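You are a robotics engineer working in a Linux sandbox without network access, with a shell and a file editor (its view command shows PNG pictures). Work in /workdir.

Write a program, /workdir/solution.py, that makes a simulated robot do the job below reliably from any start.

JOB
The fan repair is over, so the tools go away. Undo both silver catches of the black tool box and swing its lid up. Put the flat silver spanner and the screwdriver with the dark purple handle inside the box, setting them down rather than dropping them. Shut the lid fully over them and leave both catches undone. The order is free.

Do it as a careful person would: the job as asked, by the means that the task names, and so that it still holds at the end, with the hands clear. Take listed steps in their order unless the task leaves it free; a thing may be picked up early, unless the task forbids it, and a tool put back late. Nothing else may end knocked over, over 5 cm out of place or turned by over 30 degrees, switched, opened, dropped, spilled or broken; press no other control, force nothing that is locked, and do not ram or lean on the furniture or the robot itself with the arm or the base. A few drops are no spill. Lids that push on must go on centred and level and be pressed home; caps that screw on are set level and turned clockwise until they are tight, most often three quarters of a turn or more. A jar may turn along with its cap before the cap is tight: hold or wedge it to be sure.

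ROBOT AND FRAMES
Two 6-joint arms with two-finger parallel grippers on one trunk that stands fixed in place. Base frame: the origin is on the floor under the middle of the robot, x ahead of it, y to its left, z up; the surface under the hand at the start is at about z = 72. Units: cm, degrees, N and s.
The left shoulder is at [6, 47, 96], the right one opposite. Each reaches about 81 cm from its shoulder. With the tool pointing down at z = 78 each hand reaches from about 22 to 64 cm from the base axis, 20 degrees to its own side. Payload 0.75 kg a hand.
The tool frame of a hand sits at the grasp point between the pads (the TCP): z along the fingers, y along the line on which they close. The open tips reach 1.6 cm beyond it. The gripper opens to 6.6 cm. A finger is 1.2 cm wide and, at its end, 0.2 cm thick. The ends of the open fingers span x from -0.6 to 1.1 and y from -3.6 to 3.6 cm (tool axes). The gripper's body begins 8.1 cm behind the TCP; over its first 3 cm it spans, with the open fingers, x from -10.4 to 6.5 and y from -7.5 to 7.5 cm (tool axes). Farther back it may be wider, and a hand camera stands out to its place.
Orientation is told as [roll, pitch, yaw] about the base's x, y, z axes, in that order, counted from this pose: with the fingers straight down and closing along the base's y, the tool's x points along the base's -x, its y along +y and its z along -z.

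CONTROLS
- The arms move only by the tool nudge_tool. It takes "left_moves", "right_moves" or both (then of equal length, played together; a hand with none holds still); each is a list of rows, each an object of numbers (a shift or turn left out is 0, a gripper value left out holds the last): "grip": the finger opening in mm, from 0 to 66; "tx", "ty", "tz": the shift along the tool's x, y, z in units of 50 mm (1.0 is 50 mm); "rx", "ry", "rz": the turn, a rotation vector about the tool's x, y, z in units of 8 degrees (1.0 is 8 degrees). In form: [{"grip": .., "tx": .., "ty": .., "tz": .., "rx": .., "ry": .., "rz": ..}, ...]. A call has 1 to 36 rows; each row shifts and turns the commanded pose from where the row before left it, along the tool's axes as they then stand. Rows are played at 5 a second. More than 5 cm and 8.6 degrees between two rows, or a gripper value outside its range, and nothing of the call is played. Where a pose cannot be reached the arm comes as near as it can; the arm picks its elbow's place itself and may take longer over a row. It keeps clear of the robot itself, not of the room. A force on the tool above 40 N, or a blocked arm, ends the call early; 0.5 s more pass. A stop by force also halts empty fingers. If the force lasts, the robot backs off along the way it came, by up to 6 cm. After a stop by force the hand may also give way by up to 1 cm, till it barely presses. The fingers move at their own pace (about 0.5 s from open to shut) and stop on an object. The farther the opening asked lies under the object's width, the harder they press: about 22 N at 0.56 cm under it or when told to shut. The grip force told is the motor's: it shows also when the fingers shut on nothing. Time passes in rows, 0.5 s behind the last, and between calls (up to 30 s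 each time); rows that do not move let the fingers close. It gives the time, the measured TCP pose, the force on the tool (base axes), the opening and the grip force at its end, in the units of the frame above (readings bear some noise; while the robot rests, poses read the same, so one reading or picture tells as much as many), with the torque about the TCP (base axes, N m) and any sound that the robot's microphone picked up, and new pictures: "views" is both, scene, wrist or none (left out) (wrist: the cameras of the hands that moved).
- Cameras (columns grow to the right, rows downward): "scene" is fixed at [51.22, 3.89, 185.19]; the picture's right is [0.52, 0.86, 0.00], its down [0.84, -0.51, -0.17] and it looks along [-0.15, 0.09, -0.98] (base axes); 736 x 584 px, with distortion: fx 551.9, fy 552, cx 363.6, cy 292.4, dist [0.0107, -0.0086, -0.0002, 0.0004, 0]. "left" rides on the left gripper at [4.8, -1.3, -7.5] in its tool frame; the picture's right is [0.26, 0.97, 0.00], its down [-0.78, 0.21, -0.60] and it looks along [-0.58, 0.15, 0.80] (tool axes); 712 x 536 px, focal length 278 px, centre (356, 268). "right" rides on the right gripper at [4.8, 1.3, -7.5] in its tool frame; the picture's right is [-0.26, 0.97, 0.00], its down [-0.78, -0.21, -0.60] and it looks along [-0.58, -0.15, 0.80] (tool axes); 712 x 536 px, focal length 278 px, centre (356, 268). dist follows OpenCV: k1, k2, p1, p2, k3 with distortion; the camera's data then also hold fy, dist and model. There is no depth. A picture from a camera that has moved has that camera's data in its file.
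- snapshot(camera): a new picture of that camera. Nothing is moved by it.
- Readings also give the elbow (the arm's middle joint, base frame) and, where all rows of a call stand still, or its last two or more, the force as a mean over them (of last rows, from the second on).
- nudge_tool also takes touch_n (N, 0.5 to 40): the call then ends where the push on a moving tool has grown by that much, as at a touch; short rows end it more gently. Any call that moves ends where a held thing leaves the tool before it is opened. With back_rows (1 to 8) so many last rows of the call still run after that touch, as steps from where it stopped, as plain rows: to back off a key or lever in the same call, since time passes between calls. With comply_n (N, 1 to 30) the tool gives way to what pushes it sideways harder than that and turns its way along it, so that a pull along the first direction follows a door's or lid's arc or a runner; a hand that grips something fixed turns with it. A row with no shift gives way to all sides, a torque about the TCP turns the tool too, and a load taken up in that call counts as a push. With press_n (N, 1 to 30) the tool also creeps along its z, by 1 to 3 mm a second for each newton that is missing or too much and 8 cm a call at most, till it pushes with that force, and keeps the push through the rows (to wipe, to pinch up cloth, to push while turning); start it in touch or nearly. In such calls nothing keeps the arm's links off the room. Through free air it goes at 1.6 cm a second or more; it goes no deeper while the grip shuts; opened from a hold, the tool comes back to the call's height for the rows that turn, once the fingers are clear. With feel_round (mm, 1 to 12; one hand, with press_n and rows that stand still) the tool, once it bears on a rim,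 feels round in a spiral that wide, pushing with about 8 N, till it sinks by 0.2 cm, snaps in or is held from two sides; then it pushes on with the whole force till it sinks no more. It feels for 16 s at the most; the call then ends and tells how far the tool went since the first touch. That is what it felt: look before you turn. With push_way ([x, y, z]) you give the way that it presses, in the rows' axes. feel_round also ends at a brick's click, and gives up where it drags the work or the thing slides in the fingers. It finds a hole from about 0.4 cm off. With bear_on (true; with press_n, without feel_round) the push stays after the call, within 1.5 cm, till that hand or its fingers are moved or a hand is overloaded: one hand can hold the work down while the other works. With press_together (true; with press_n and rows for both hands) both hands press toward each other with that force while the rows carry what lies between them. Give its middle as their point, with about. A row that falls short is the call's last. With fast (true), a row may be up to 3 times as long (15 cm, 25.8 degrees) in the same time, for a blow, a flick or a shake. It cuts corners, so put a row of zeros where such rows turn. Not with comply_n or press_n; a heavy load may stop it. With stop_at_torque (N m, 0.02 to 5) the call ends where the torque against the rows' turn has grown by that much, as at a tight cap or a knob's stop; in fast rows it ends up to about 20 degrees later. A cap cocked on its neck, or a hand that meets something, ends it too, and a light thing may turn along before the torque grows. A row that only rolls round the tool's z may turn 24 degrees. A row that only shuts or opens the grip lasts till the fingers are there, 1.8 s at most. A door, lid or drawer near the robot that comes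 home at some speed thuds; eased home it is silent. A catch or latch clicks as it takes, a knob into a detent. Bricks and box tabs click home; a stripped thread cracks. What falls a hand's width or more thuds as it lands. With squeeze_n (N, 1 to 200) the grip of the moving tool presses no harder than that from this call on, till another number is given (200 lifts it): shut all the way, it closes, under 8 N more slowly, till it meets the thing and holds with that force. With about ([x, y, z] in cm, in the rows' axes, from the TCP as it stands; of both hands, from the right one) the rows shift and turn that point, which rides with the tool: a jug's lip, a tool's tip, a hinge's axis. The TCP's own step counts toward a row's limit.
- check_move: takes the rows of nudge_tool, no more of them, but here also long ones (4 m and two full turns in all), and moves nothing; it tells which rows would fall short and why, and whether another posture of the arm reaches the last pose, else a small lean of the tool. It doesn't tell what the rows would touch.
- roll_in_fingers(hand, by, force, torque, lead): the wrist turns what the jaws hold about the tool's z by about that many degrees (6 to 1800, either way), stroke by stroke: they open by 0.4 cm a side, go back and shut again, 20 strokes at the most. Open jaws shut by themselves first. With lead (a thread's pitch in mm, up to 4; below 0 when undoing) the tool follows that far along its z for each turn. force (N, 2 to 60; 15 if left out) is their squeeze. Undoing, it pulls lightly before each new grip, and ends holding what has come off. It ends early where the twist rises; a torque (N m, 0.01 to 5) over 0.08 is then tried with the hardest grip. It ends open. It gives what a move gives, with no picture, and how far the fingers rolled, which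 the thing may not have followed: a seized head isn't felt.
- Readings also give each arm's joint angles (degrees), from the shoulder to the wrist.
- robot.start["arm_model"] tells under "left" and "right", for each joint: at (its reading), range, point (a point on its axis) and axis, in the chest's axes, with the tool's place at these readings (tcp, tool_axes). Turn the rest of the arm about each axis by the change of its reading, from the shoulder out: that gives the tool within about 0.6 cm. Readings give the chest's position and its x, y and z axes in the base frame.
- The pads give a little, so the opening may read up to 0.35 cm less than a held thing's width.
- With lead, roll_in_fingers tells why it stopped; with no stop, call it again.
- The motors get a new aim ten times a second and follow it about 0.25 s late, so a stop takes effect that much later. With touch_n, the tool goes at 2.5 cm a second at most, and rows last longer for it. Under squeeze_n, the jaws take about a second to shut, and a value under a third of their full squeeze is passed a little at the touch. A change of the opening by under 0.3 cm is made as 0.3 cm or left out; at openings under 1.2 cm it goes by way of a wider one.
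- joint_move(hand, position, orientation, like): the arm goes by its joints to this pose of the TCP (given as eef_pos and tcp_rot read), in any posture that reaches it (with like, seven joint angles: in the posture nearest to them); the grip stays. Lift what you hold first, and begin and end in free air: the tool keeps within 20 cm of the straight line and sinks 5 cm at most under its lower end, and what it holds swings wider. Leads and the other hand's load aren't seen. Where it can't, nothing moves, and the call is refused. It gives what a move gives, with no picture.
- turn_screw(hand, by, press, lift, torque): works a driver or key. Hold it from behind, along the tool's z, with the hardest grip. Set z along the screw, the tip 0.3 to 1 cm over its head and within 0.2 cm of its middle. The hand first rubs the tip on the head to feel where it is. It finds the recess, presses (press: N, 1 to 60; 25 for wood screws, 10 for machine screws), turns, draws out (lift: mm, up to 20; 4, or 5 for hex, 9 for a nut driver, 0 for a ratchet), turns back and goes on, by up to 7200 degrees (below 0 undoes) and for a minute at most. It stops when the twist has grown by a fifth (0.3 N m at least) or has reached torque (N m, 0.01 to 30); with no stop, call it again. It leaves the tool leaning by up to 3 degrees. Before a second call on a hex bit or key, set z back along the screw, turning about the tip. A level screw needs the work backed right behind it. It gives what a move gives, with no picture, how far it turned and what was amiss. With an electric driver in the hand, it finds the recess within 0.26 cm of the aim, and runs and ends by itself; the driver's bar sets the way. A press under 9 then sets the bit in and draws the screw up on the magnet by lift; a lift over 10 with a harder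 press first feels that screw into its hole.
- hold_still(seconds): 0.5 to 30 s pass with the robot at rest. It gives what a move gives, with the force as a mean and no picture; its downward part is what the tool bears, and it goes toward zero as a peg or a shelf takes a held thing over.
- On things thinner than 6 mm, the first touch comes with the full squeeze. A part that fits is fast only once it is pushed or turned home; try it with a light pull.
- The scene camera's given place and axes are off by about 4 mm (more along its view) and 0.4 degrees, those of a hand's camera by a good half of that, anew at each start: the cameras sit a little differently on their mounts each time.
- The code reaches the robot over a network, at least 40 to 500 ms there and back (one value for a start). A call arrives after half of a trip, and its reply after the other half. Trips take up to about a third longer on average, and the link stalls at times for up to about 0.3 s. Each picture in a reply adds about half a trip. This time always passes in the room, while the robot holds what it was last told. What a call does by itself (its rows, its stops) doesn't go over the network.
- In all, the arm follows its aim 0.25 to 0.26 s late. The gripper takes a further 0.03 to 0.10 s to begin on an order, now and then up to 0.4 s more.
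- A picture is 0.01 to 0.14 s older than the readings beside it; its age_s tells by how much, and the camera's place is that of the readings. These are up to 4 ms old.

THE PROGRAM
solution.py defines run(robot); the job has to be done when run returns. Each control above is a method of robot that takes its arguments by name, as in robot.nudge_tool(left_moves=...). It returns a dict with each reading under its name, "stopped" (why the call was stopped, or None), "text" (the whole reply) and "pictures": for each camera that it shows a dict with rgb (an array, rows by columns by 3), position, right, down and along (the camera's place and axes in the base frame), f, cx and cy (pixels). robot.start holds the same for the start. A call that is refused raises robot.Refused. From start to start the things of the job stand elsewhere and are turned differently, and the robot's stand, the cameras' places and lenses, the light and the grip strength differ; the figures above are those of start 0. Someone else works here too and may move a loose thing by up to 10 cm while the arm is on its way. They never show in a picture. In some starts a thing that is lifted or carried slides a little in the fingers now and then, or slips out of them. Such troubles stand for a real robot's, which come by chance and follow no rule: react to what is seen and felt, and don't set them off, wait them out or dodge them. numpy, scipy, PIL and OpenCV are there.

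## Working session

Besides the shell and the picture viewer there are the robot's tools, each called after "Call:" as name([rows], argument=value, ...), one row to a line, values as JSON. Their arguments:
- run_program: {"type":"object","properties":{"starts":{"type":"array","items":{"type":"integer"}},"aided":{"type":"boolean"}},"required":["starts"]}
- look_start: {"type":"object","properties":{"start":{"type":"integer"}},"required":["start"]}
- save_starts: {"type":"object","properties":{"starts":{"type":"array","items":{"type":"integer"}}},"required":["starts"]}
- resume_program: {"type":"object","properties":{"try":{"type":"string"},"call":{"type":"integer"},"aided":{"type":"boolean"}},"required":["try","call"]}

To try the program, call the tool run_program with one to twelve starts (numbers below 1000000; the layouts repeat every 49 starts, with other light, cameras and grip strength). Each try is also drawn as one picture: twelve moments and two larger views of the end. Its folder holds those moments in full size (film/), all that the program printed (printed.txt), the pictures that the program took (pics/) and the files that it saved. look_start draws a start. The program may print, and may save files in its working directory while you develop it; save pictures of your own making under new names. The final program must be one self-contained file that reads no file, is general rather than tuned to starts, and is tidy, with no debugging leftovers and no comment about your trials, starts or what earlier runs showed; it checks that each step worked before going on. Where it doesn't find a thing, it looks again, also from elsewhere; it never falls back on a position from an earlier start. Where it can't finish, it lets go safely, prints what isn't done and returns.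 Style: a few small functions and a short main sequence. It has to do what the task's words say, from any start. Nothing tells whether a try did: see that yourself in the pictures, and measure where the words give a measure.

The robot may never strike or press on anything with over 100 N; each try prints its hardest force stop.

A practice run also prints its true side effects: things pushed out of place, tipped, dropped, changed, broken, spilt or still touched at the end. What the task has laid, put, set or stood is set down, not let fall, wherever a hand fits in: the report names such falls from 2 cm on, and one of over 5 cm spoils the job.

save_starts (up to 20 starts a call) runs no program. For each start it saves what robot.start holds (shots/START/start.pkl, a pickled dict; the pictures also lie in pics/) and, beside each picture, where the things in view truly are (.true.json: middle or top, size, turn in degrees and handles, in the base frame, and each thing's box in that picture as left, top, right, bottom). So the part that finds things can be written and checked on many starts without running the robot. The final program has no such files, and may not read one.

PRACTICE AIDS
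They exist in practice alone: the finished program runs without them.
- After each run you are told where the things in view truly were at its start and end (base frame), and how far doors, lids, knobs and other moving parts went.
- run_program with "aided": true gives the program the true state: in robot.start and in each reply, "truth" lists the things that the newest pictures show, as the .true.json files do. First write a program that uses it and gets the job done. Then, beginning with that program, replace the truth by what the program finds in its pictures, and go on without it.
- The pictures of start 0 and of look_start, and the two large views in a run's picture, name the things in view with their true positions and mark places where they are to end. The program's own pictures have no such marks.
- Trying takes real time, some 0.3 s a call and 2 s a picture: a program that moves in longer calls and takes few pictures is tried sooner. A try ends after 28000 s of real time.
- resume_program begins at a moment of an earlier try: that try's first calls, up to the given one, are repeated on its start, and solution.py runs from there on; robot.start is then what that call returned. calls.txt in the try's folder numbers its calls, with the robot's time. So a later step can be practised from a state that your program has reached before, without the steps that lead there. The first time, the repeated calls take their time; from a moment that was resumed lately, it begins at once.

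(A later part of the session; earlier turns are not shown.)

```bash
cd /workdir; cat src/p1.py src/p2.py
```

```text
"""Put the spanner and the screwdriver away in the tool box. Units: cm and degrees."""
import copy
import itertools

import cv2
import numpy as np
from scipy.ndimage import map_coordinates
from scipy.spatial.transform import Rotation

X, Y, Z = 0, 1, 2
TABLE = 72.0


class Unfinished(Exception):
    """A step of the job could not be done."""


# ---------------------------------------------------------------- geometry

def shift(x=0.0, y=0.0, z=0.0):
    """Translations as 4x4 matrices; the arguments broadcast."""
    offset = np.stack(np.broadcast_arrays(x, y, z), -1)
    pose = np.tile(np.eye(4), offset.shape[:-1] + (1, 1))
    pose[..., :3, 3] = offset
    return pose


def rot(axis, angle):
    """Rotations about X, Y or Z as 4x4 matrices."""
    i, j = (axis + 1) % 3, (axis + 2) % 3
    pose = np.tile(np.eye(4), np.shape(angle) + (1, 1))
    pose[..., i, i] = pose[..., j, j] = np.cos(np.radians(angle))
    pose[..., j, i] = np.sin(np.radians(angle))
    pose[..., i, j] = -pose[..., j, i]
    return pose


def small_pose(values):
    return shift(*values[:3]) @ rot(X, values[3]) @ rot(Y, values[4]) @ rot(Z, values[5])


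def place(pose, points):
    """Points (n, 3) of a frame, seen from outside it."""
    return np.asarray(points, float) @ np.swapaxes(pose[..., :3, :3], -1, -2) + pose[..., None, :3, 3]


def unit(vectors):
    return vectors / np.linalg.norm(vectors, axis=-1, keepdims=True)


def angle_of(y, x):
    return np.degrees(np.arctan2(y, x))


def wrapped(angle):
    return (angle + 180) % 360 - 180


def step_size(step):
    """Length of a motion in cm, 2.5 degrees of turn counting as 1 cm."""
    turn = np.degrees(np.arccos(np.clip((np.trace(step, axis1=-2, axis2=-1) - 2) / 2, -1, 1)))
    return np.maximum(np.linalg.norm(step[..., :3, 3], axis=-1), turn / 2.5)


def fraction(step, share):
    part = shift(*share * step[:3, 3])
    part[:3, :3] = Rotation.from_rotvec(share * Rotation.from_matrix(step[:3, :3]).as_rotvec()).as_matrix()
    return part


def resampled(points, lengths):
    """Evenly spaced points on a polyline, at most one unit of the given segment lengths apart."""
    along = np.r_[0, np.cumsum(lengths + 1e-6)]
    stops = np.linspace(0, along[-1], int(along[-1]) + 2)
    return np.stack([np.interp(stops, along, column) for column in points.T], -1)


def grid(*axes):
    """All combinations of the given values, one flat array per axis."""
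    return [a.ravel() for a in np.meshgrid(*axes, indexing="ij")]


def choices(*axes):
    """Like grid, as columns that broadcast against the steps of a path."""
    return [column[:, None] for column in grid(*axes)]


inverse = np.linalg.inv

# ---------------------------------------------------------------- the arms

LOWEST = np.array([-45, -55, 27, -168, 12, -168])
HIGHEST = np.array([95, 66, 150, 168, 121, 168])
PARKED = np.array([-15, -20, 91, 0, 109, -15.0])
HAND_LENGTH, TIP = 19.97, 1.6


def link_poses(side, q):
    """Frames of the upper arm, the forearm and the tool; side is 1 (right) or -1 (left)."""
    q = np.moveaxis(np.asarray(q, float), -1, 0)
    upper = shift(6, -47 * side, 96) @ rot(Z, side * q[0]) @ rot(Y, q[1])
    fore = upper @ shift(5.95, 0, 30) @ rot(Y, q[2])
    wrist = fore @ shift(z=30) @ rot(Z, side * q[3]) @ rot(Y, q[4]) @ rot(Z, side * q[5])
    return upper, fore, wrist @ shift(z=HAND_LENGTH)


def joints_for(side, tool):
    """Joint angles that give these tool poses; NaN where there are none."""
    x, y, z = np.moveaxis((tool @ shift(z=-HAND_LENGTH))[..., :3, 3] - [6, -47 * side, 96], -1, 0)
    upper, kink = np.hypot(5.95, 30), angle_of(5.95, 30)
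    bend = np.arccos(np.clip((x * x + y * y + z * z - upper ** 2 - 900) / (60 * upper), -1, 1))
    waist, elbow = angle_of(y, x), np.degrees(bend) + kink
    shoulder = angle_of(np.hypot(x, y), z) - angle_of(30 * np.sin(bend), upper + 30 * np.cos(bend)) - kink
    rest = rot(Y, -shoulder - elbow) @ rot(Z, -waist) @ tool
    q = np.stack([side * waist, shoulder, elbow, side * angle_of(rest[..., 1, 2], rest[..., 0, 2]),
                  np.degrees(np.arccos(np.clip(rest[..., 2, 2], -1, 1))),
                  side * angle_of(rest[..., 2, 1], -rest[..., 2, 0])], -1)
    return np.where(((q >= LOWEST) & (q <= HIGHEST)).all(-1, keepdims=True), q, np.nan)


def gravity_load(q):
    """Rough gravity torque on each joint, in N m."""
    _, shoulder, elbow, roll, pitch, _ = np.moveaxis(np.radians(q), -1, 0)
    fore = shoulder + elbow
    hand = np.sin(fore) * np.cos(pitch) + np.cos(fore) * np.cos(roll) * np.sin(pitch)
    at_elbow = 3.3 * np.sin(fore) + 0.65 * hand
    at_shoulder = at_elbow + 5.7 * np.sin(shoulder) + 1.1 * np.cos(shoulder)
    return at_shoulder[..., None] * np.eye(6)[1] + at_elbow[..., None] * np.eye(6)[2]


def servo_lag(q, way):
    """How far the command leads the joints while they move the given way (-1 to 1)."""
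    load = gravity_load(q)
    return way * ([0.15, 0.5, 0.25, 0.25, 0.27, 0.18] + 0.09 * abs(load)) - load * [0, 0.22, 0.13, 0, 0, 0]


class Arm:
    """One arm, moved in true joint angles: reading errors and joint friction are made up for."""

    def __init__(self, robot, hand):
        self.robot, self.hand, self.side = robot, hand, 1 if hand == "right" else -1
        self.errors = np.zeros(14)      # joint offsets (6), sag (2), camera mount (6)
        self.reply, self.heard = robot.start, ""
        self.command, self.way = self.tool, np.zeros(6)
        self.grip, self.jams = 6.6, []      # jams: tool poses at which the hand met something unforeseen
        self.parted_at = None       # the tool pose after the last call that began with a thing in the hand

    @property
    def reading(self):
        return np.delete(self.reply[self.hand + "_joint angles"], 2)

    @property
    def gap(self):
        return self.reply[self.hand + "_finger_gap"]

    @property
    def holding(self):
        return self.grip == 0 and self.gap > 0.12

    @property
    def joints(self):
        return self.corrected(self.reading, self.errors)

    @property
    def tool(self):
        return link_poses(self.side, self.joints)[2]

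    @staticmethod
    def corrected(reading, errors):
        return reading + errors[:6] + gravity_load(reading) * np.r_[0, errors[6:8], 0, 0, 0]

    def as_read(self, q):
        return 2 * q - self.corrected(q, self.errors)

    def camera_pose(self, reading, errors):
        mount = shift(4.8, 1.3 * self.side, -7.5) @ rot(Z, 90 + 14.83 * self.side) @ rot(X, -36.65)
        return link_poses(self.side, self.corrected(reading, errors))[2] @ small_pose(errors[8:]) @ mount

    def follow(self, path, grips=None, pace=2.5, free=True, **options):
        """Go through joint waypoints, about pace cm a row. Tells whether the arm got through."""
        grips = np.r_[self.grip, np.broadcast_to(self.grip if grips is None else grips, len(path))]
        points = np.c_[np.vstack([self.joints, path]), grips, np.pad(np.broadcast_to(pace, len(path)), (1, 0), "edge")]
        points = resampled(points, abs(np.diff(points, axis=0)).max(1) / 2)
        tools = link_poses(self.side, points[:, :6])[2]
        steps = np.maximum(step_size(inverse(tools[:-1]) @ tools[1:]), abs(np.diff(points, axis=0)).max(1) / 3)
        points = resampled(points, steps / points[1:, 7])
        for first in range(0, len(points) - 1, 32):
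            if not self.play(points[first:first + 33], free, **(options if first + 33 >= len(points) else {})):
                return False
        return True

    def play(self, points, free, **options):
        """One call of the robot; in free air its reply also corrects the tracked command."""
        rows = []
        for before, point in zip(points, points[1:]):
            q = point[:6]
            self.way = np.clip(self.way + (q - before[:6]) / 0.12, -1, 1)
            goal = link_poses(self.side, self.as_read(q) + servo_lag(q, self.way))[2]
            step = inverse(self.command) @ goal
            step = fraction(step, min(1, 3.3 / (step_size(step) + 1e-9)))
            self.command = self.command @ step
            turn = Rotation.from_matrix(step[:3, :3]).as_rotvec(degrees=True)
            values = np.r_[step[:3, 3] / 5, turn / 8, np.clip(10 * point[6], 0, 66)]
            rows.append(dict(zip(("tx", "ty", "tz", "rx", "ry", "rz", "grip"), values.tolist())))
        held, self.grip = self.holding, points[-1, 6]
        self.reply = self.robot.nudge_tool(**{self.hand + "_moves": rows + [{}] * 2}, **options)
        self.parted_at = self.tool if held else self.parted_at
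        self.heard += "".join(line for line in self.reply["text"].splitlines() if "heard" in line)
        slip = inverse(self.command) @ link_poses(self.side, self.reading + servo_lag(self.reading, self.way))[2]
        if self.reply["stopped"] or step_size(slip) > 4:
            self.command, self.way = link_poses(self.side, self.reading)[2], np.zeros(6)
            return False
        if "out of reach" in self.reply["text"]:        # the remaining rows were not played
            self.command = self.command @ slip
        elif free:
            self.command = self.command @ fraction(slip, 0.8 * min(1, 1.5 / (step_size(slip) + 1e-9)))
        return True

    def short_of(self, q):
        """How far the fingertips are from their place at a joint pose."""
        return np.linalg.norm((self.tool - link_poses(self.side, q)[2]) @ [0, 0, TIP, 1])

    def settle(self, q, within=0.12):
        """Home in on a joint pose in free air."""
        for _ in range(3):
            if self.short_of(q) > within:
                self.follow([q])


# ---------------------------------------------------------------- keeping clear

def hand_shape(gap, fingers=5):
    """Balls (x, y, z, radius) that cover the hand, in the tool frame; fewer finger sections leave out the tips."""
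    balls = [(0, 0, z, 3.6) for z in (-13, -17, -20)] + [(5, 0, -8, 2.0), (-8, 0, -10.5, 2.6), (-7, 0, -13, 3.2)]
    balls += [(x, y, -9.8, 1.8) for x in (-1.2, 1.2) for y in (-5.9, -3, 0, 3, 5.9)]
    balls += [(x, j * y, z, 1.25) for x, y, z in ((-9.5, 1, -11), (-0.5, gap / 2 + 2.7, -8)) for j in (-1, 1)]
    sections = (8, 2.4, 3.3), (6, 2.4, 3.0), (3.5, 1.6, 1.9), (1.5, 0.8, 1.1), (0.15, 0.3, 0.6)
    for back, thick, half in sections[:fingers]:
        balls += [(0.2 + i * (half - thick / 2), j * (gap + thick) / 2, TIP - back, thick / 2)
                  for i in (-1, 1) for j in (-1, 1)]
    return np.array(balls)


def block(frame, low, high):
    """An obstacle: the inverse of its centre's pose, and its half sizes."""
    low, high = np.array(low, float), np.array(high, float)
    return np.float32(inverse(frame @ shift(*(low + high) / 2))), np.float32((high - low)[:, None] / 2)


def distance(blocks, points):
    """Distance of points (..., n, 3) from the nearest obstacle."""
    columns = np.ascontiguousarray(points.reshape(-1, 3).T, np.float32)
    nearest = np.full(columns.shape[1], np.inf, np.float32)
    for to_block, half in blocks:
        out = abs(to_block[:3, :3] @ columns + to_block[:3, 3:]) - half
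        nearest = np.minimum(nearest, np.sqrt((np.maximum(out, 0) ** 2).sum(0)) + np.minimum(out.max(0), 0))
    return nearest.reshape(points.shape[:-1])


def clearance(side, q, shape, blocks):
    """Least room between the obstacles and the arm with this hand shape; -9 out of reach."""
    _, fore, tool = link_poses(side, q)
    points = np.concatenate([place(tool, shape[:, :3]), place(fore, [(0, 0, z) for z in range(0, 30, 5)])], -2)
    return np.nan_to_num((distance(blocks, points) - np.r_[shape[:, 3], [3.8] * 6]).min(-1), nan=-9)


ROBOT = [block(np.eye(4), (-30, -60, 78), (18, 60, 83.5)), block(np.eye(4), (-25, -8, 78), (-8, 8, 200))]
WALLS = [block(np.eye(4), (-50, -120, 0), (150, -76, 200)), block(np.eye(4), (-50, 85, 0), (150, 120, 200))]


def table_top(height=0.0):
    return [block(np.eye(4), (-50, -120, 0), (150, 120, TABLE + height))]


def route(side, start, goal, shape, blocks):
    """Joint waypoints to the goal that keep 3 cm of room, or as much as the ends have, or at need less."""
    rng, share = np.random.default_rng(0), np.linspace(0, 1, 33)[1:-1]
    weights = np.maximum(1 - abs(3 * share[:, None] - np.arange(4)), 0)
    at_start, at_goal = clearance(side, [start, goal], shape, blocks)
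    near_ends = np.minimum(at_start + 12 * share, at_goal + 12 * (1 - share))
    for room, less in ((3, 0.3), (2.5, 0.8), (2, 1.2)):
        for spread in (0, 8, 16, 16, 30, 30, 45, 45):
            vias = np.array([2 * start + goal, start + 2 * goal]) / 3
            vias = vias + spread * (rng.normal(size=(150, 1, 6)) + 0.6 * rng.normal(size=(150, 2, 6)))
            vias = np.clip(vias[:150 if spread else 1], LOWEST, HIGHEST)
            ways = np.concatenate([np.tile(start, (len(vias), 1, 1)), vias, np.tile(goal, (len(vias), 1, 1))], 1)
            ways = ways[(clearance(side, weights @ ways, shape, blocks) >= np.minimum(room, near_ends) - less).all(1)]
            if len(ways):
                return ways[np.linalg.norm(np.diff(ways, axis=1), axis=2).sum(1).argmin(), 1:]
        if start is not PARKED and goal is not PARKED:
            return np.vstack([route(side, start, PARKED, shape, blocks), route(side, PARKED, goal, shape, blocks)])
    raise Unfinished("there is no free way for an arm")


def travel(arm, goal, blocks, grip=None, load=(), **options):
    """Move through free air to a joint pose."""
    shape = np.vstack([hand_shape(arm.gap), hand_shape(arm.gap if grip is None else grip), *load])
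    for pace in (2.5, 1.2, 1.2):
        if arm.follow(route(arm.side, arm.joints, goal, shape, blocks), grip, pace, **options):
            return
    raise Unfinished(f"the {arm.hand} arm is held up on its way")


def path_costs(arm, tools, shape, blocks, room=0.3):
    """How hard these tool paths (paths, poses, 4, 4) are on the arm; infinite where reach or room is lacking."""
    q = joints_for(arm.side, tools)
    strain = np.maximum(1 - np.minimum(q - LOWEST, HIGHEST - q) / [10, 10, 20, 20, 20, 20], 0).sum(-1).max(-1)
    jump = abs(np.diff(q, axis=1)).max((1, 2))
    costs = np.where(jump < 30, 2 * strain + jump / 30, np.inf)
    guard = clearance(arm.side, arm.as_read(q[jump < 30]), hand_shape(6.6), ROBOT)      # as the robot checks itself
    spare = np.minimum(clearance(arm.side, q[jump < 30], shape, blocks) - room, guard - 0.5).min(-1)
    costs[jump < 30] += np.where(spare < 0, np.inf, np.maximum(1.5 - spare, 0) ** 2)
    for jam in arm.jams:
        costs += 6 * np.exp(-(step_size(inverse(jam) @ tools).min(-1) / 7) ** 2)
    return costs


def best_path(arms, tools, cost, shape, blocks):
    """The easiest of these tool paths as (cost, arm, joint path); no arm if none can be followed."""
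    costs = cost + np.array([path_costs(arm, tools, shape, blocks) for arm in arms])
    hand, index = np.unravel_index(costs.argmin(), costs.shape)
    return costs.min(), arms[hand] if costs.min() < np.inf else None, joints_for(arms[hand].side, tools[index])
# ---------------------------------------------------------------- pictures

class View:
    """A picture; a hand's picture keeps the arm and its joint readings."""

    def __init__(self, picture, arm=None):
        self.arm, self.reading = arm, arm and arm.reading
        self.rgb = picture["rgb"]
        self.lens = np.array([[picture["f"], 0, picture["cx"] - 0.5],
                              [0, picture.get("fy", picture["f"]), picture["cy"] - 0.5], [0, 0, 1]])
        if "dist" in picture:
            self.rgb = cv2.undistort(self.rgb, self.lens, np.array(picture["dist"]))
        self.told = shift(*picture["position"])
        self.told[:3, :3] = np.column_stack([picture["right"], picture["down"], picture["along"]])
        self.pose = arm.camera_pose(arm.reading, arm.errors) if arm else self.told
        self.logs = np.log(cv2.GaussianBlur(self.rgb.astype(np.float32), (0, 0), 0.7) + 4)
        self.warmth, self.light = self.logs[..., 0] - self.logs[..., 2], self.logs.mean(-1)

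    def pixels(self, points):
        seen = place(inverse(self.pose), points) @ self.lens.T
        return seen[..., :2] / np.maximum(seen[..., 2:], 1e-3)

    def rays(self, pixels):
        return unit(np.c_[pixels, np.ones(len(pixels))] @ inverse(self.lens).T)

    def unhidden(self, pixels):
        """Which pixels the open fingers leave free."""
        return (pixels[..., 1] < 175) | (abs(pixels[..., 0] - 356) < 70) | (self.arm is None)

    def sample(self, image, pixels):
        """Values at these pixels; NaN outside the picture and on the fingers."""
        values = map_coordinates(image, [pixels[..., 1], pixels[..., 0]], order=1, cval=np.nan)
        return np.where(self.unhidden(pixels), values, np.nan)


def fit(misses, values, sigmas, tolerance, means):
    """Two robust Gauss-Newton steps; misses beyond the tolerance count less and less."""
    for _ in range(2):
        now = misses(values)
        weights = 1 / np.hypot(tolerance, now) / np.sqrt(2)
        slopes = np.array([misses(values + 1e-3 * step) - now for step in np.diag(sigmas)]) * weights / 1e-3
        pull = slopes @ (weights * now) + (values - means) / sigmas
        values = values - sigmas * np.linalg.solve(slopes @ slopes.T + np.eye(len(values)), pull)
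    return values


def turned(poses, vectors):
    return (poses[..., :3, :3] @ vectors[..., None])[..., 0]


def joined(parts):
    return [np.concatenate(column) for column in zip(*parts)]


# ---------------------------------------------------------------- finding the box

HINGE = shift(-10.7, 0, 84.4)       # in the box's frame: x out of its front, z the height
BODY_PROFILE = [(0.8, 72), (0.35, 84.3)]       # (inset from 40 x 21 cm, height)
LID_PROFILE = [(0, 84.4), (0.4, 88.5), (0.56, 89.1), (1.0, 89.54), (1.6, 89.7)]
OPEN_LID_PROFILE = np.add(LID_PROFILE, (0.25, 0))
SHUT, OPEN = 0, 105
CATCH_PIVOT, CATCH_SPACING = shift(10.7, 0, 82.3), 11.2


def flat_pose(values):
    return shift(values[0], values[1]) @ rot(Z, values[2])


def lid_swing(angle):
    """The motion of the lid in the box's frame."""
    return HINGE @ rot(Y, -np.asarray(angle)) @ inverse(HINGE)


def catch_outline(count):
    """Points on the sides and tips of the undone catches, their edges' directions and outward normals."""
    out, left, ends = np.array([0.985, 0, -0.17]), np.array([0, 1.0, 0]), np.linspace(-0.8, 0.8, count // 3)
    rims = [(2.3 * out + 2.1 * left, out, left), (2.3 * out - 2.1 * left, out, -left), (4.65 * out, left, out)]
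    return joined([(place(CATCH_PIVOT @ shift(y=side * CATCH_SPACING), [middle + end * edge]), [edge], [normal])
                   for side in (-1, 1) for middle, edge, normal in rims for end in ends])


def outline(eye, lid, count):
    """Points on the box's silhouette from an eye (box frame), their edges' directions and outward normals."""
    solids = [(0, BODY_PROFILE), (lid, OPEN_LID_PROFILE)] if lid else [(0, BODY_PROFILE[:1] + LID_PROFILE)]
    parts = []
    for swing, profile in solids:
        rings = place(lid_swing(swing), [[(i * (10.5 - inset), j * (20 - inset), z)
                                          for i, j in ((1, 1), (-1, 1), (-1, -1), (1, -1))] for inset, z in profile])
        starts, edges = rings.reshape(-1, 3), (np.roll(rings, 1, axis=1) - rings).reshape(-1, 3)
        normals = unit(np.cross(starts - eye, edges))
        normals *= np.sign(normals @ (eye - starts.mean(0)))[:, None]
        outer = (normals @ (starts - eye).T).max(1) < 1e-6
        parts.append(joined([((starts + share * edges)[outer], edges[outer], normals[outer])
                             for share in np.linspace(0.14, 0.86, count)]))
    if lid:
        parts = [[column[((own[0] - eye) @ other[2].T).max(1) > 2] for column in own]
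                 for own, other in (parts, parts[::-1])] + [catch_outline(count)]
    return joined(parts)


def find_edges(view, box, lid, reach):
    """Look across the outline for the step from box to background: points, directions and the rays that saw them."""
    points, edges, normals = outline(place(inverse(box), view.pose[None, :3, 3])[0], lid, 24)
    pixels = view.pixels(place(box, points))
    across = unit(view.pixels(place(box, points + 0.05 * normals)) - pixels)
    steps = np.arange(-reach - 1, reach + 1.1, 0.25)
    profile = view.sample(view.warmth + 0.3 * view.light, pixels[:, None] + steps[:, None] * across[:, None])
    rise = np.nan_to_num(profile[:, 8:] - profile[:, :-8])
    seen = rise.max(1) > 0.14
    return points[seen], edges[seen], view.rays(pixels + steps[4:-4][rise.argmax(1), None] * across)[seen]


def edge_misses(cameras, points, edges, rays):
    """By how many pixels the rays pass the box's edges, for cameras in the box's frame."""
    return 278 * (unit(np.cross(turned(cameras, rays), edges)) * unit(points - cameras[..., :3, 3])).sum(1)


def find_box(view, lid, near, spread, turn):
    """The box as (x, y, heading) around a guess in a scene picture, and the share of its outline that shows."""
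    x, y = grid(near[0] + np.arange(-spread, spread + 1), near[1] + np.arange(-spread, spread + 1))
    best = (-np.inf,)
    for heading in near[2] + np.arange(-turn, turn + 1, 3):
        eye = place(inverse(flat_pose((*near[:2], heading))), view.pose[None, :3, 3])[0]
        points, _, normals = outline(eye, lid, 6)
        outside, inside = (view.sample(view.warmth + 0.3 * view.light,
                                       view.pixels(place(flat_pose((x, y, heading)), points + out * normals)))
                           for out in (0.9, -0.9))
        steps = np.clip((outside - inside) / 0.35, -0.3, 1)
        scores = np.nansum(steps, 1) / len(points)
        top = scores.argmax()
        best = max(best, (scores[top], x[top], y[top], heading, np.nanmean(steps[top])))
    box = np.array(best[1:4], float)
    for reach in (9, 6, 4, 2, 2):
        found = find_edges(view, flat_pose(box), lid, reach)
        found = [column[found[0][:, Z] > TABLE + 1] for column in found]    # the walls mirror the table at their foot
        box = fit(lambda at: edge_misses(inverse(flat_pose(at)) @ view.pose, *found), box, np.ones(3), reach / 8, box)
    return box, best[4]


def lid_top(view, box):
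    """Log brightness of the place where the top of the shut lid lies."""
    return top_view(view, flat_pose(box) @ shift(z=89.7), 17)[..., round(9 / CELL):-round(9 / CELL)].mean(0)


def catch_looks(view, box):
    """Log brightness of the places where the undone catches stand out; one row for each catch."""
    side, x, y, z = grid([-1, 1], np.arange(12.5, 15.1, 0.5), np.arange(-1, 1.1, 0.5), [81.7])
    spots = place(flat_pose(box), np.c_[x, y + side * CATCH_SPACING, z])
    return view.sample(view.light, view.pixels(spots)).reshape(2, -1)


def catch_shine(views, box):
    """How much brighter than the wall beside them the places of the shut catches look."""
    shines = [0.0]
    for view, y in itertools.product(views, (-CATCH_SPACING, CATCH_SPACING)):
        spots = place(flat_pose(box), [(11.7, y, 84), (10.5, y / 2, 83), (10.5, y * 1.5, 83)])
        if unit(view.pose[:3, 3] - spots[0]) @ flat_pose(box)[:3, 0] > 0.35:
            light = view.sample(view.light, view.pixels(spots))
            shines.append(light[0] - light[1:].max())
    return np.nanmedian(shines)


# ---------------------------------------------------------------- calibration

ARM_SIGMAS = np.r_[1, 0.6, 0.6, 4, 1.5, 2, 0.04, 0.1, [0.25] * 3, [0.3] * 3]
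SCENE_SIGMAS = np.r_[0.4, 0.4, 1.2, [0.4] * 3]
# In pixels: the misses tolerated, and how far the box's edges are sought in the hands' pictures.
FIT_STAGES = (12, 0), (6, 0), (3, 0), (1.5, 0), (0.8, 0), (4, 16), (2, 8), (1, 4), (0.6, 2.5), (0.5, 2.5)


def features(view):
    """SIFT features as rays and descriptors."""
    grey = (255 * (cv2.cvtColor(view.rgb, cv2.COLOR_RGB2GRAY) / 255) ** 0.6).astype(np.uint8)
    spots, looks = cv2.SIFT_create(2000, contrastThreshold=0.012).detectAndCompute(grey, None)
    pixels = np.array([spot.pt for spot in spots]) - 0.25
    keep = view.unhidden(pixels)
    return view.rays(pixels[keep]), np.sqrt(looks / looks.sum(1, keepdims=True))[keep]


def matches(views):
    """Pairs of rays to the same spot: first views, their rays, second views, their rays."""
    found, poses, pairs = [features(view) for view in views], np.array([view.pose for view in views]), []
    for i, j in zip(*np.triu_indices(len(views), 1)):
        gaps = np.sqrt(np.maximum(2 - 2 * found[i][1] @ found[j][1].T, 0))
        best, two = gaps.argmin(1), np.partition(gaps, 1, axis=1)
        sure = (two[:, 0] < 0.78 * two[:, 1]) & (gaps.argmin(0)[best] == np.arange(len(best)))
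        pair = np.full(sure.sum(), i), found[i][0][sure], np.full(sure.sum(), j), found[j][0][best[sure]]
        near = abs(ray_misses(poses, *pair)) < 50
        pairs.append([column[near & (near.sum() >= 8)] for column in pair])
    return joined(pairs)


def ray_misses(poses, i, first, j, second):
    """By how many pixels matched rays pass each other."""
    base, first, second = unit(poses[i, :3, 3] - poses[j, :3, 3]), turned(poses[i], first), turned(poses[j], second)
    across = np.cross(base, first), np.cross(base, second)
    return 278 * (across[0] * second).sum(1) / np.sqrt((across[0] ** 2 + across[1] ** 2).sum(1))


def calibrate(arms, views, scene, box):
    """Fit both arms' errors, the scene camera's and the box's place to all pictures.

    The views come arm by arm. Gives the scene camera's pose, the box and the median miss in pixels."""
    readings = [np.reshape([view.reading for view in views if view.arm is arm], (-1, 6)) for arm in arms]
    pairs, views = matches(views), views + [scene]

    def cameras(values):
        hands = [arm.camera_pose(*known) for arm, *known in zip(arms, readings, values[:28].reshape(2, 14))]
        return np.concatenate(hands + [[scene.told @ small_pose(values[28:34])]])

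    def misses(values):
        poses = cameras(values)
        in_box = inverse(flat_pose(values[34:])) @ poses
        return np.r_[ray_misses(poses, *pairs), edge_misses(in_box[seen_by], *edges)]

    values = means = np.r_[np.zeros(34), box]
    for tolerance, reach in FIT_STAGES:
        for view, pose in zip(views, cameras(values)):
            view.pose = pose
        found = [find_edges(view, flat_pose(values[34:]), SHUT, reach) for view in (views if reach else [scene])]
        edges = joined(found)
        seen_by = np.repeat(np.arange(-len(found), 0), [len(part[0]) for part in found])
        values = fit(misses, values, np.r_[ARM_SIGMAS, ARM_SIGMAS, SCENE_SIGMAS, 2, 2, 2], tolerance, means)
    arms[0].errors, arms[1].errors = values[:28].reshape(2, 14)
    for view, pose in zip(views, cameras(values)):
        view.pose = pose
    return values[34:], np.median(abs(misses(values)))
```

```bash
cd /workdir; cat src/p3.py src/p4.py src/p45.py
```

```text
# ---------------------------------------------------------------- paths at the box

DOWN = rot(Y, 180)
PAD = shift(0.25, 0, TIP)       # the middle between the fingertips' ends


def box_blocks(box, lid, undone=()):
    """The box's walls, its catches, and its lid with the lip and the handle, as obstacles."""
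    blocks = [block(box @ rot(Z, turn), (out - 0.6, -half, TABLE), (out, half, 84.3))
              for turn, out, half in ((0, 10.2, 19.7), (90, 19.7, 10.2), (180, 10.2, 19.7), (270, 19.7, 10.2))]
    for side in (-1, 1):
        far_corner = (15.6, 1.9, 82.5) if side in undone else (12.3, 1.9, 86.5)
        blocks.append(block(box @ shift(y=side * CATCH_SPACING), (10.5, -1.9, 80), far_corner))
    if lid is not None:
        blocks += [block(box @ lid_swing(lid), (-10.2, -19.8, 84.4), (10.2, 19.8, 89.7)),
                   block(box @ lid_swing(lid), (10.2, -13, 84.4), (11.2, 13, 86.5)),
                   block(box @ lid_swing(lid), (-1.1, -8, 89.7), (1.1, 8, 91.7))]
    return blocks


def keyframes(*rows):
    """The columns of a table of key poses, with steps put in between."""
    return resampled(np.array(rows, float), np.full(len(rows) - 1, 2.0 - 1e-3)).T


# Key places of the fingertips at a catch: out from its pivot, up from it, and how far the hand has straightened.
CATCH_KEYS = np.transpose([(1.2, 8.5, 0), (0.3, 6.6, 0), (-0.1, 5.3, 0), (-0.1, 4.3, 0), (0.2, 3.2, 0), (1.5, 2.7, 0.3),
                           (2.7, 1.9, 0.6), (3.6, 0.5, 1), (3.9, -1.3, 1), (4.1, 1.5, 1), (4.1, 5, 1), (3.5, 9, 1)])


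def catch_paths(box, side):
    """Shut fingertips slide down the lid behind a catch's tab and lever it out and down."""
    out, up, late = CATCH_KEYS
    tilt, more, last_lean, roll, twist = choices(range(-30, 31, 10), [0, 4, 8], [-5, 0, 5, 12], [90, -90], [-30, 0, 30])
    lean = (4 + abs(tilt) / 5 + more) * (1 - late) + last_lean * late
    tips = box @ CATCH_PIVOT @ shift(out, side * CATCH_SPACING, up) @ rot(X, tilt) @ rot(Y, lean)
    cost = abs(tilt) / 30 + (8 - more) / 4 + (12 - last_lean) / 20 + abs(twist) / 60
    return tips @ rot(Z, roll + late * twist) @ DOWN @ inverse(PAD), cost.ravel()


# Key poses of the lower fingertip at the lid's front edge:
# lid angle, distance out from the edge and up from it, depth under it, the hand's turn against the lid, finger gap.
LIFT_BY_LIP = [(0, 4, -0.7, 0, -15, 6.6), (0, -0.2, -0.7, 0, -15, 6.6), (1, -0.2, 0, 0, -22, 6.6),
               (5, -0.3, 0, 0, -28, 6.6)]
SWING_BY_RIM = [(8, -0.3, 0, 1.2, -18, 6.6), (15, -0.3, 0, 1.8, -10, 6.6), (27, -0.3, 0, 2, 5, 6.6),
                (40, -0.1, 0, 2, 22, 6.6), (50, 0.1, 0, 2, 35, 5), (52, 0.5, 1, 2, 42, 0), (57, 0.4, 0.55, 2, 55, 0),
                (62, 0.3, 0.2, 2, 70, 0), *[(angle, -0.1, 0, 2.2, 84, 0) for angle in (67, 80, 92, 104)],
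                (104, -2.1, 0, 2.2, 84, 4), (104, -2.1, 0, -3.5, 84, 4)]
LOWER_BY_LIP = [(4, -0.2, 0, 0, -23, 6.6), (1, 0, 0, 0, -22, 6.6), (0, 0.4, -0.3, 0, -20, 6.6),
                (0, 4, -0.3, 0, -20, 6.6)]
RIM_KEYS = {OPEN: keyframes(*LIFT_BY_LIP, *SWING_BY_RIM), SHUT: keyframes(*SWING_BY_RIM[::-1], *LOWER_BY_LIP)}
HANDLE_ANGLES = {OPEN: np.linspace(0, 103, 21), SHUT: np.linspace(103, 0, 21)}


def rim_paths(box, goal):
    """One finger carries the lid by its lip, then by its rim; near upright the jaws pinch its front wall.

    The open lid may be pinched less deep, as the box may have shifted away since it was opened."""
    angle, out, up, depth, turn, gap = RIM_KEYS[goal]
    yaws, shies = np.arange(-45, 46, 15), [0] if goal == OPEN else [0, 0.6, 1.2]
    yaw, last_yaw, spot, roll, shy = choices(yaws, yaws, [-15, -7, 0, 7, 15], [0, 180], shies)
    cost = abs(yaw) / 45 + abs(last_yaw) / 90 + abs(spot) / 10 + 3 * shy
    depth = depth - shy * np.interp(angle, (80, 104), (0, 1))
    yaw = yaw + (last_yaw - yaw) * np.minimum(angle / 63, 1)
    along = spot * np.interp(angle, (25, 49), (0, 1))
    touch = box @ lid_swing(angle) @ shift(10.5 + out, along, 84.4 + up) @ rot(Y, turn)
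    tips = touch @ shift(0.6 * abs(np.sin(np.radians(yaw))) - depth, 0, gap / 2) @ rot(Z, yaw)
    return tips @ rot(Y, -90) @ rot(Z, 90 + roll) @ inverse(PAD), cost.ravel()


def handle_paths(box, motions):
    """The jaws come down on the carry handle, take it through the motions (box frame) and draw back."""
    tilt, lean, spot, roll = choices(range(-50, 51, 5), range(0, 21, 5), range(-4, 5, 2), [90, -90])
    cost = abs(tilt) / 100 + lean / 15 + abs(spot) / 20
    back = np.r_[4, np.zeros(len(motions)), 4]
    motions = np.concatenate([motions[:1], motions, motions[-1:]])
    sink = 1.1 - 0.6 * abs(np.sin(np.radians(tilt))) - lean / 50
    grasp = box @ motions @ shift(0, spot, 91.2) @ rot(Y, lean) @ shift(z=-sink)
    return grasp @ rot(X, tilt) @ shift(z=back) @ rot(Z, roll) @ DOWN @ inverse(PAD), cost.ravel()


def fork_paths(box, goal):
    """The open jaws straddle the carry handle, twist against it and so slide the box to the goal."""
    share, twist, back = keyframes((0, 60, 5), (0, 60, 0), (0, 33, 0), (0.5, 33, 0), (1, 33, 0), (1, 60, 0), (1, 60, 5))
    tilt, spot, roll = choices(np.arange(-40, 41, 10), [-2, 0, 2], [0, 180])
    way = 1 if goal[2] > box[2] else -1
    boxes = flat_pose((box + share[:, None] * (goal - box)).T)
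    fork = boxes @ shift(0, spot, 91.2) @ rot(Z, -way * twist) @ rot(Y, tilt)
    tips = fork @ shift(z=back + abs(tilt) / 200 - 1.1)
    return tips @ rot(Z, roll) @ DOWN @ inverse(PAD), (abs(tilt) / 40 + abs(spot) / 4).ravel()


def viewpoints(arm, target, blocks, spread, slant, nearest, farthest):
    """Joint poses in free air whose camera sees a place near the target (x, y, z) past the fingers."""
    least, most = (-spread, -spread, 0, 0, nearest, 0), (spread, spread, 360, 1, farthest, 360)
    x, y, around, aslant, away, roll = np.random.default_rng(1).uniform(least, most, (6000, 6)).T
    cameras = shift(*target) @ shift(x, y) @ rot(Z, around) @ rot(Y, 180 - slant * aslant ** 0.5) @ shift(z=-away)
    mount = inverse(arm.tool) @ arm.camera_pose(arm.reading, arm.errors)
    q = joints_for(arm.side, cameras @ rot(Z, roll) @ rot(X, -22) @ inverse(mount))
    return q[clearance(arm.side, q, hand_shape(6.6), blocks) > 2.5]


def lookouts(arm, box, blocks, count=10):
    """A short tour of varied viewpoints round the box."""
    q = viewpoints(arm, (*box[:2], 89), blocks, 10, 60, 24, 42)
    q = q[q[:, 2] > 42][:4 * count]
    if len(q) < count:
        return []
    gaps = np.linalg.norm((q[:, None] - q) / [0.6, 0.8, 1, 1.2, 1, 2.5], axis=2)
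    chosen = [np.linalg.norm(q - arm.joints, axis=1).argmin()]
    while len(chosen) < count:
        chosen.append(gaps[chosen].min(0).argmax())
    tour = [chosen.pop(0)]
    while chosen:
        tour.append(chosen.pop(np.linalg.norm(q[chosen] - q[tour[-1]], axis=1).argmin()))
    return q[tour]


# ---------------------------------------------------------------- finding the tools

CELL = 0.25
SEEN = 0.42     # the least score of a tool that is really there


def silver(red, green, blue):
    return (red + green + blue) / 3 - 2 * np.maximum(red - blue - 0.15, 0)


def scarlet(red, green, blue):
    return red - np.maximum(green, blue)


def purple(red, green, blue):
    return 6 * np.minimum((red + blue) / 2 - green, 0.3 - (red - green) / 2)


class Tool:
    """A tool along its own x. Stripes (colour, from, to, width) tell its look, balls (x, radius) its shape."""

    def __init__(self, name, height, width, balance, rolls, stripes, balls):
        self.name, self.height, self.width, self.balance, self.stripes = name, height, width, balance, stripes
        self.opening, self.rolls = width + 1.8, rolls
        self.shape = np.array([(x, 0, 0, radius) for x, radius in balls])
        self.spot, self.level = None, TABLE     # where it was last seen, as x, y, heading, and the height under it
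        self.stowed, self.misses = False, 0

    def held_by(self, arm):
        return arm.holding and abs(arm.gap - self.width) < 0.75

    def seen_at(self, spot):
        """A tool that looks the same from both ends keeps the heading it had."""
        if self.spot is not None and not self.balance and abs(wrapped(spot[2] - self.spot[2])) > 90:
            spot = spot + (0, 0, 180)
        self.spot = spot

    @property
    def rest(self):
        return flat_pose(self.spot) @ shift(z=self.level)

    @property
    def finger_room(self):
        """The space that the open fingers need, as an obstacle."""
        reach = self.opening / 2 + 1
        return block(self.rest @ shift(self.balance), (-2, -reach, 0), (2, reach, 5))

    def balls_in(self, frame):
        return place(inverse(frame) @ self.rest @ shift(z=self.height), self.shape[:, :3])


def rolls_up_to(most, step, cost):
    """Sideways tilts of the hand, each with its cost."""
    return [(roll, cost * (roll / most) ** 2) for roll in range(-most, most + 1, step)]


def tools_to_put_away():
    spanner = Tool("spanner", height=0.4, width=1.5, balance=0.0, rolls=rolls_up_to(9, 3, 12),
                   stripes=[(silver, x, x + 4.5, 1.5) for x in (-6.9, -2.4, 2.1)],
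                   balls=[(-7.5, 1.2), (-5, 0.8), (-2.5, 0.8), (0, 0.8), (2.5, 0.8), (5, 0.9), (7.2, 1.5)])
    screwdriver = Tool("screwdriver", height=1.4, width=2.6, balance=-4.5, rolls=rolls_up_to(40, 5, 1.5),
                       stripes=[(purple, -9, -3.5, 2.6), (scarlet, -0.7, 2, 1.3)],
                       balls=[(-8.3, 1.4), (-6, 1.4), (-4, 1.4), (-2, 1.1), (1, 0.7), (4, 0.4), (7, 0.4), (9.3, 0.4)])
    return [spanner, screwdriver]


def top_view(view, frame, reach):
    """Log colours of a square of the frame's xy plane, rows along its y."""
    x, y = np.meshgrid(*[np.arange(-reach, reach + CELL / 2, CELL)] * 2)
    pixels = view.pixels(place(frame, np.stack([x, y, 0 * x], -1)))
    return np.array([view.sample(view.logs[..., channel], pixels) for channel in range(3)])


def find_tool(view, tool, near=(45, 0), reach=66):
    """The likeliest (x, y, heading) of a lying tool, and how well its stripes stand out from both their sides.

    A search round the tool's last spot keeps close to it, and a fainter match is enough at that very spot."""
    logs = top_view(view, shift(*near[:2], tool.level + tool.height), reach)
    maps = {colour: colour(*logs) for colour, *_ in tool.stripes}
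    maps = {colour: np.fmax(values, np.nanmedian(values)) for colour, values in maps.items()}
    middle, best = reach / CELL, (0.0, None)
    away = CELL * np.hypot(*np.indices(logs[0].shape) - middle)
    favour = np.where(away < 3, 1.6, away < 6) if near is tool.spot else 1
    for heading in range(0, 360, 3):
        turn = cv2.getRotationMatrix2D((middle, middle), heading, 1)
        turned_maps = {colour: cv2.warpAffine(values, turn, values.shape, borderMode=cv2.BORDER_REPLICATE)
                       for colour, values in maps.items()}
        score = favour ** len(tool.stripes)
        for colour, start, end, width in tool.stripes:
            mean = cv2.blur(turned_maps[colour], (round((end - start) / CELL) | 1, round(0.85 * width / CELL) | 1))
            sides = np.maximum(*(np.roll(mean, round(side * (width / 2 + 1.7) / CELL), 0) for side in (-1, 1)))
            score = score * np.roll(np.maximum(mean - sides, 0), -round((start + end) / 2 / CELL), 1)
        _, top, _, cell = cv2.minMaxLoc(score)
        x, y, _ = place(flat_pose((*near[:2], heading)), [(*CELL * (np.array(cell) - middle), 0)])[0]
        if top > best[0] and 17 < x < 70 and -56 < y < 62:
            best = top, np.array([x, y, heading])
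    return best[1], best[0] ** (1 / len(tool.stripes))


# ---------------------------------------------------------------- paths at the tools

HOLDS = np.transpose(grid(np.arange(-40, 41, 10), [0, 180]))      # the hand's lean along a tool, and its flip
FLOOR = TABLE + 0.4     # inside the box
SET_ASIDE_COST = 4


class Surface:
    """A level surface, the resting poses that are to be tried on it, and the things that lie there."""
    REACH = 55

    def __init__(self, frame, rests, tools):
        self.frame, self.rests, self.tools = frame, rests, tools
        self.eye, self.room = np.array([0, 0, 100]), np.full((1, 1), 10.0)

    def cells(self, points):
        """Where points of the surface's frame show on it from the camera, as (column, row) of its map."""
        behind = self.eye + (points - self.eye) * self.eye[Z] / (self.eye[Z] - points[..., 2:])
        return (behind[..., :2] + self.REACH) / CELL

    def lookup(self, image, points):
        return map_coordinates(image, np.moveaxis(self.cells(points), -1, 0)[::-1], order=1, mode="nearest")

    def hidden_by(self, corners):
        """A map of what a body with these corners hides from the camera."""
        hull = cv2.convexHull(np.int32(self.cells(place(inverse(self.frame), corners))))
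        return cv2.fillConvexPoly(np.zeros([round(2 * self.REACH / CELL) + 1] * 2, np.uint8), hull, 1)

    def map_things(self, view, screen, grain, known):
        """Map the room round what the screen hides and all that stands out from the grain, but for the known tools."""
        to_surface, logs = inverse(self.frame), top_view(view, self.frame, self.REACH)
        self.eye, light = place(to_surface, view.pose[None, :3, 3])[0], logs.mean(0)
        spots = place(to_surface, self.rests[:, :3, 3])
        usual = [np.nanmedian(self.lookup(channel, spots)) for channel in logs - light]
        odd = ~(np.linalg.norm(logs - light - np.reshape(usual, (3, 1, 1)), axis=0) < 0.2)
        for band, kind, size, least in ((light, cv2.MORPH_TOPHAT, 17, 0.4), (light, cv2.MORPH_BLACKHAT, 17, 0.4),
                                        (logs[0], cv2.MORPH_TOPHAT, 7, grain)):
            odd |= cv2.morphologyEx(np.nan_to_num(band), kind, np.ones((size, size))) > least
        odd = cv2.morphologyEx(np.uint8(odd), cv2.MORPH_OPEN, np.ones((2, 2)))
        for tool in known:
            cv2.polylines(odd, [np.int32(self.cells(tool.balls_in(self.frame)))], False, 0, round(4 / CELL))
        self.room = CELL * cv2.distanceTransform(1 - (odd | self.hidden_by(screen)), cv2.DIST_L2, 5)

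    def crowding(self, poses, shape):
        """How deep a shape at these poses reaches into other things; it counts less high up and on a flat tool."""
        points, size = place(inverse(self.frame) @ poses, shape[:, :3]), shape[:, 3] + 0.8
        likely = np.clip(1.6 - (points[..., Z] - shape[:, 3]) / 6, 0, 1)
        depth = likely * np.maximum(size - self.lookup(self.room, points), 0)
        for tool in self.tools:
            gaps = np.linalg.norm(points[..., None, :] - tool.balls_in(self.frame), axis=-1) - tool.shape[:, 3]
            depth += tool.height ** 2 * np.maximum(size - gaps.min(-1), 0)
        return depth.sum(-1)

    def free_rests(self, tool, blocks, most_crowding):
        """The resting poses in which the tool fits between the obstacles and the other things."""
        poses = self.rests @ shift(z=tool.height)
        room = (distance(blocks, place(poses, tool.shape[:, :3])) - tool.shape[:, 3]).min(-1)
        return self.rests[(room > 1) & (self.crowding(poses, tool.shape) < most_crowding)]


def across_grain(view):
    """The heading across the table's grain, away from the robot."""
    slope_y, slope_x = np.gradient(cv2.GaussianBlur(top_view(view, shift(50, 10, TABLE), 30).mean(0), (0, 0), 1))
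    return np.angle(np.nanmean(np.exp(2j * np.arctan2(slope_y, slope_x))), deg=True) / 2


def way_to_edge(view, frame):
    """How far the table is seen to go on along the frame's x: up to the first long and clear step in colour."""
    red, green, blue = top_view(view, frame, 30)[..., round(30 / CELL):]
    bands = np.nan_to_num([green, 3 * (red - green), 3 * (green - blue)])
    bands = np.array([cv2.blur(band, (2, 21)) for band in bands])
    steps = np.linalg.norm(bands[..., 5:] - bands[..., :-5], axis=0) + np.isnan(green[:, 5:])
    return CELL * np.r_[np.median(steps, axis=0) > 0.11, True].argmax()


def hand_paths(tool, rests, hold, roll):
    """The hand comes down to a tool that rests at these poses, at last along its fingers, till a tip bears."""
    lean, flip = hold
    (lean_sin, roll_sin), (lean_cos, roll_cos) = np.sin(np.radians([lean, roll])), np.cos(np.radians([lean, roll]))
    sink = ((tool.height - (tool.width / 2 + 0.2) * abs(roll_sin)) / roll_cos - 0.6 * abs(lean_sin)) / lean_cos
    grasp = shift(tool.balance, 0, tool.height) @ rot(X, roll) @ rot(Y, lean) @ rot(Z, flip) @ shift(z=-sink)
    up = np.array([13, 9, 6, 2.5, 0])
    sideways = -np.clip(up, 0, 1.3) * roll_sin / roll_cos
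    return rests[..., None, :, :] @ (shift(0, sideways, up) @ grasp @ DOWN @ inverse(PAD))


def held_shape(tool, hold):
    """The tool's balls in the frame of the hand that holds it."""
    in_hand = inverse(hand_paths(tool, np.eye(4), hold, 0)[-1]) @ shift(z=tool.height)
    return np.c_[place(in_hand, tool.shape[:, :3]), tool.shape[:, 3]]


class Handling:
    """What it costs to take a tool up or set it down, for each arm, hold and resting pose, at the best roll."""

    def __init__(self, arms, tool, rests, rolls, blocks, room, surface=None):
        self.rests = rests
        costs = np.full((len(arms), len(HOLDS), len(rests), len(rolls)), np.inf)
        hand, body = hand_shape(tool.opening), hand_shape(0, 0)
        for (i, hold), (j, (roll, cost)) in itertools.product(enumerate(HOLDS), enumerate(rolls)):
            if (place(hand_paths(tool, np.eye(4), hold, roll)[-1], body[:, :3])[:, Z] - body[:, 3]).min() > 1.7:
                paths, shape = hand_paths(tool, rests, hold, roll), np.vstack([hand, held_shape(tool, hold)])
                costs[:, i, :, j] = [path_costs(arm, paths, shape, blocks, room) for arm in arms]
                costs[:, i, :, j] += (hold[0] / 30) ** 2 + cost
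                if surface:
                    reached = np.isfinite(costs[:, i, :, j]).any(0)
                    costs[:, i, reached, j] += surface.crowding(paths[reached, -1], hand) / 2
        if surface:
            costs += 1.5 * surface.crowding(rests @ shift(z=tool.height), tool.shape)[:, None]
        self.costs, self.rolls = costs.min(-1), np.array(rolls)[costs.argmin(-1), 0]
```

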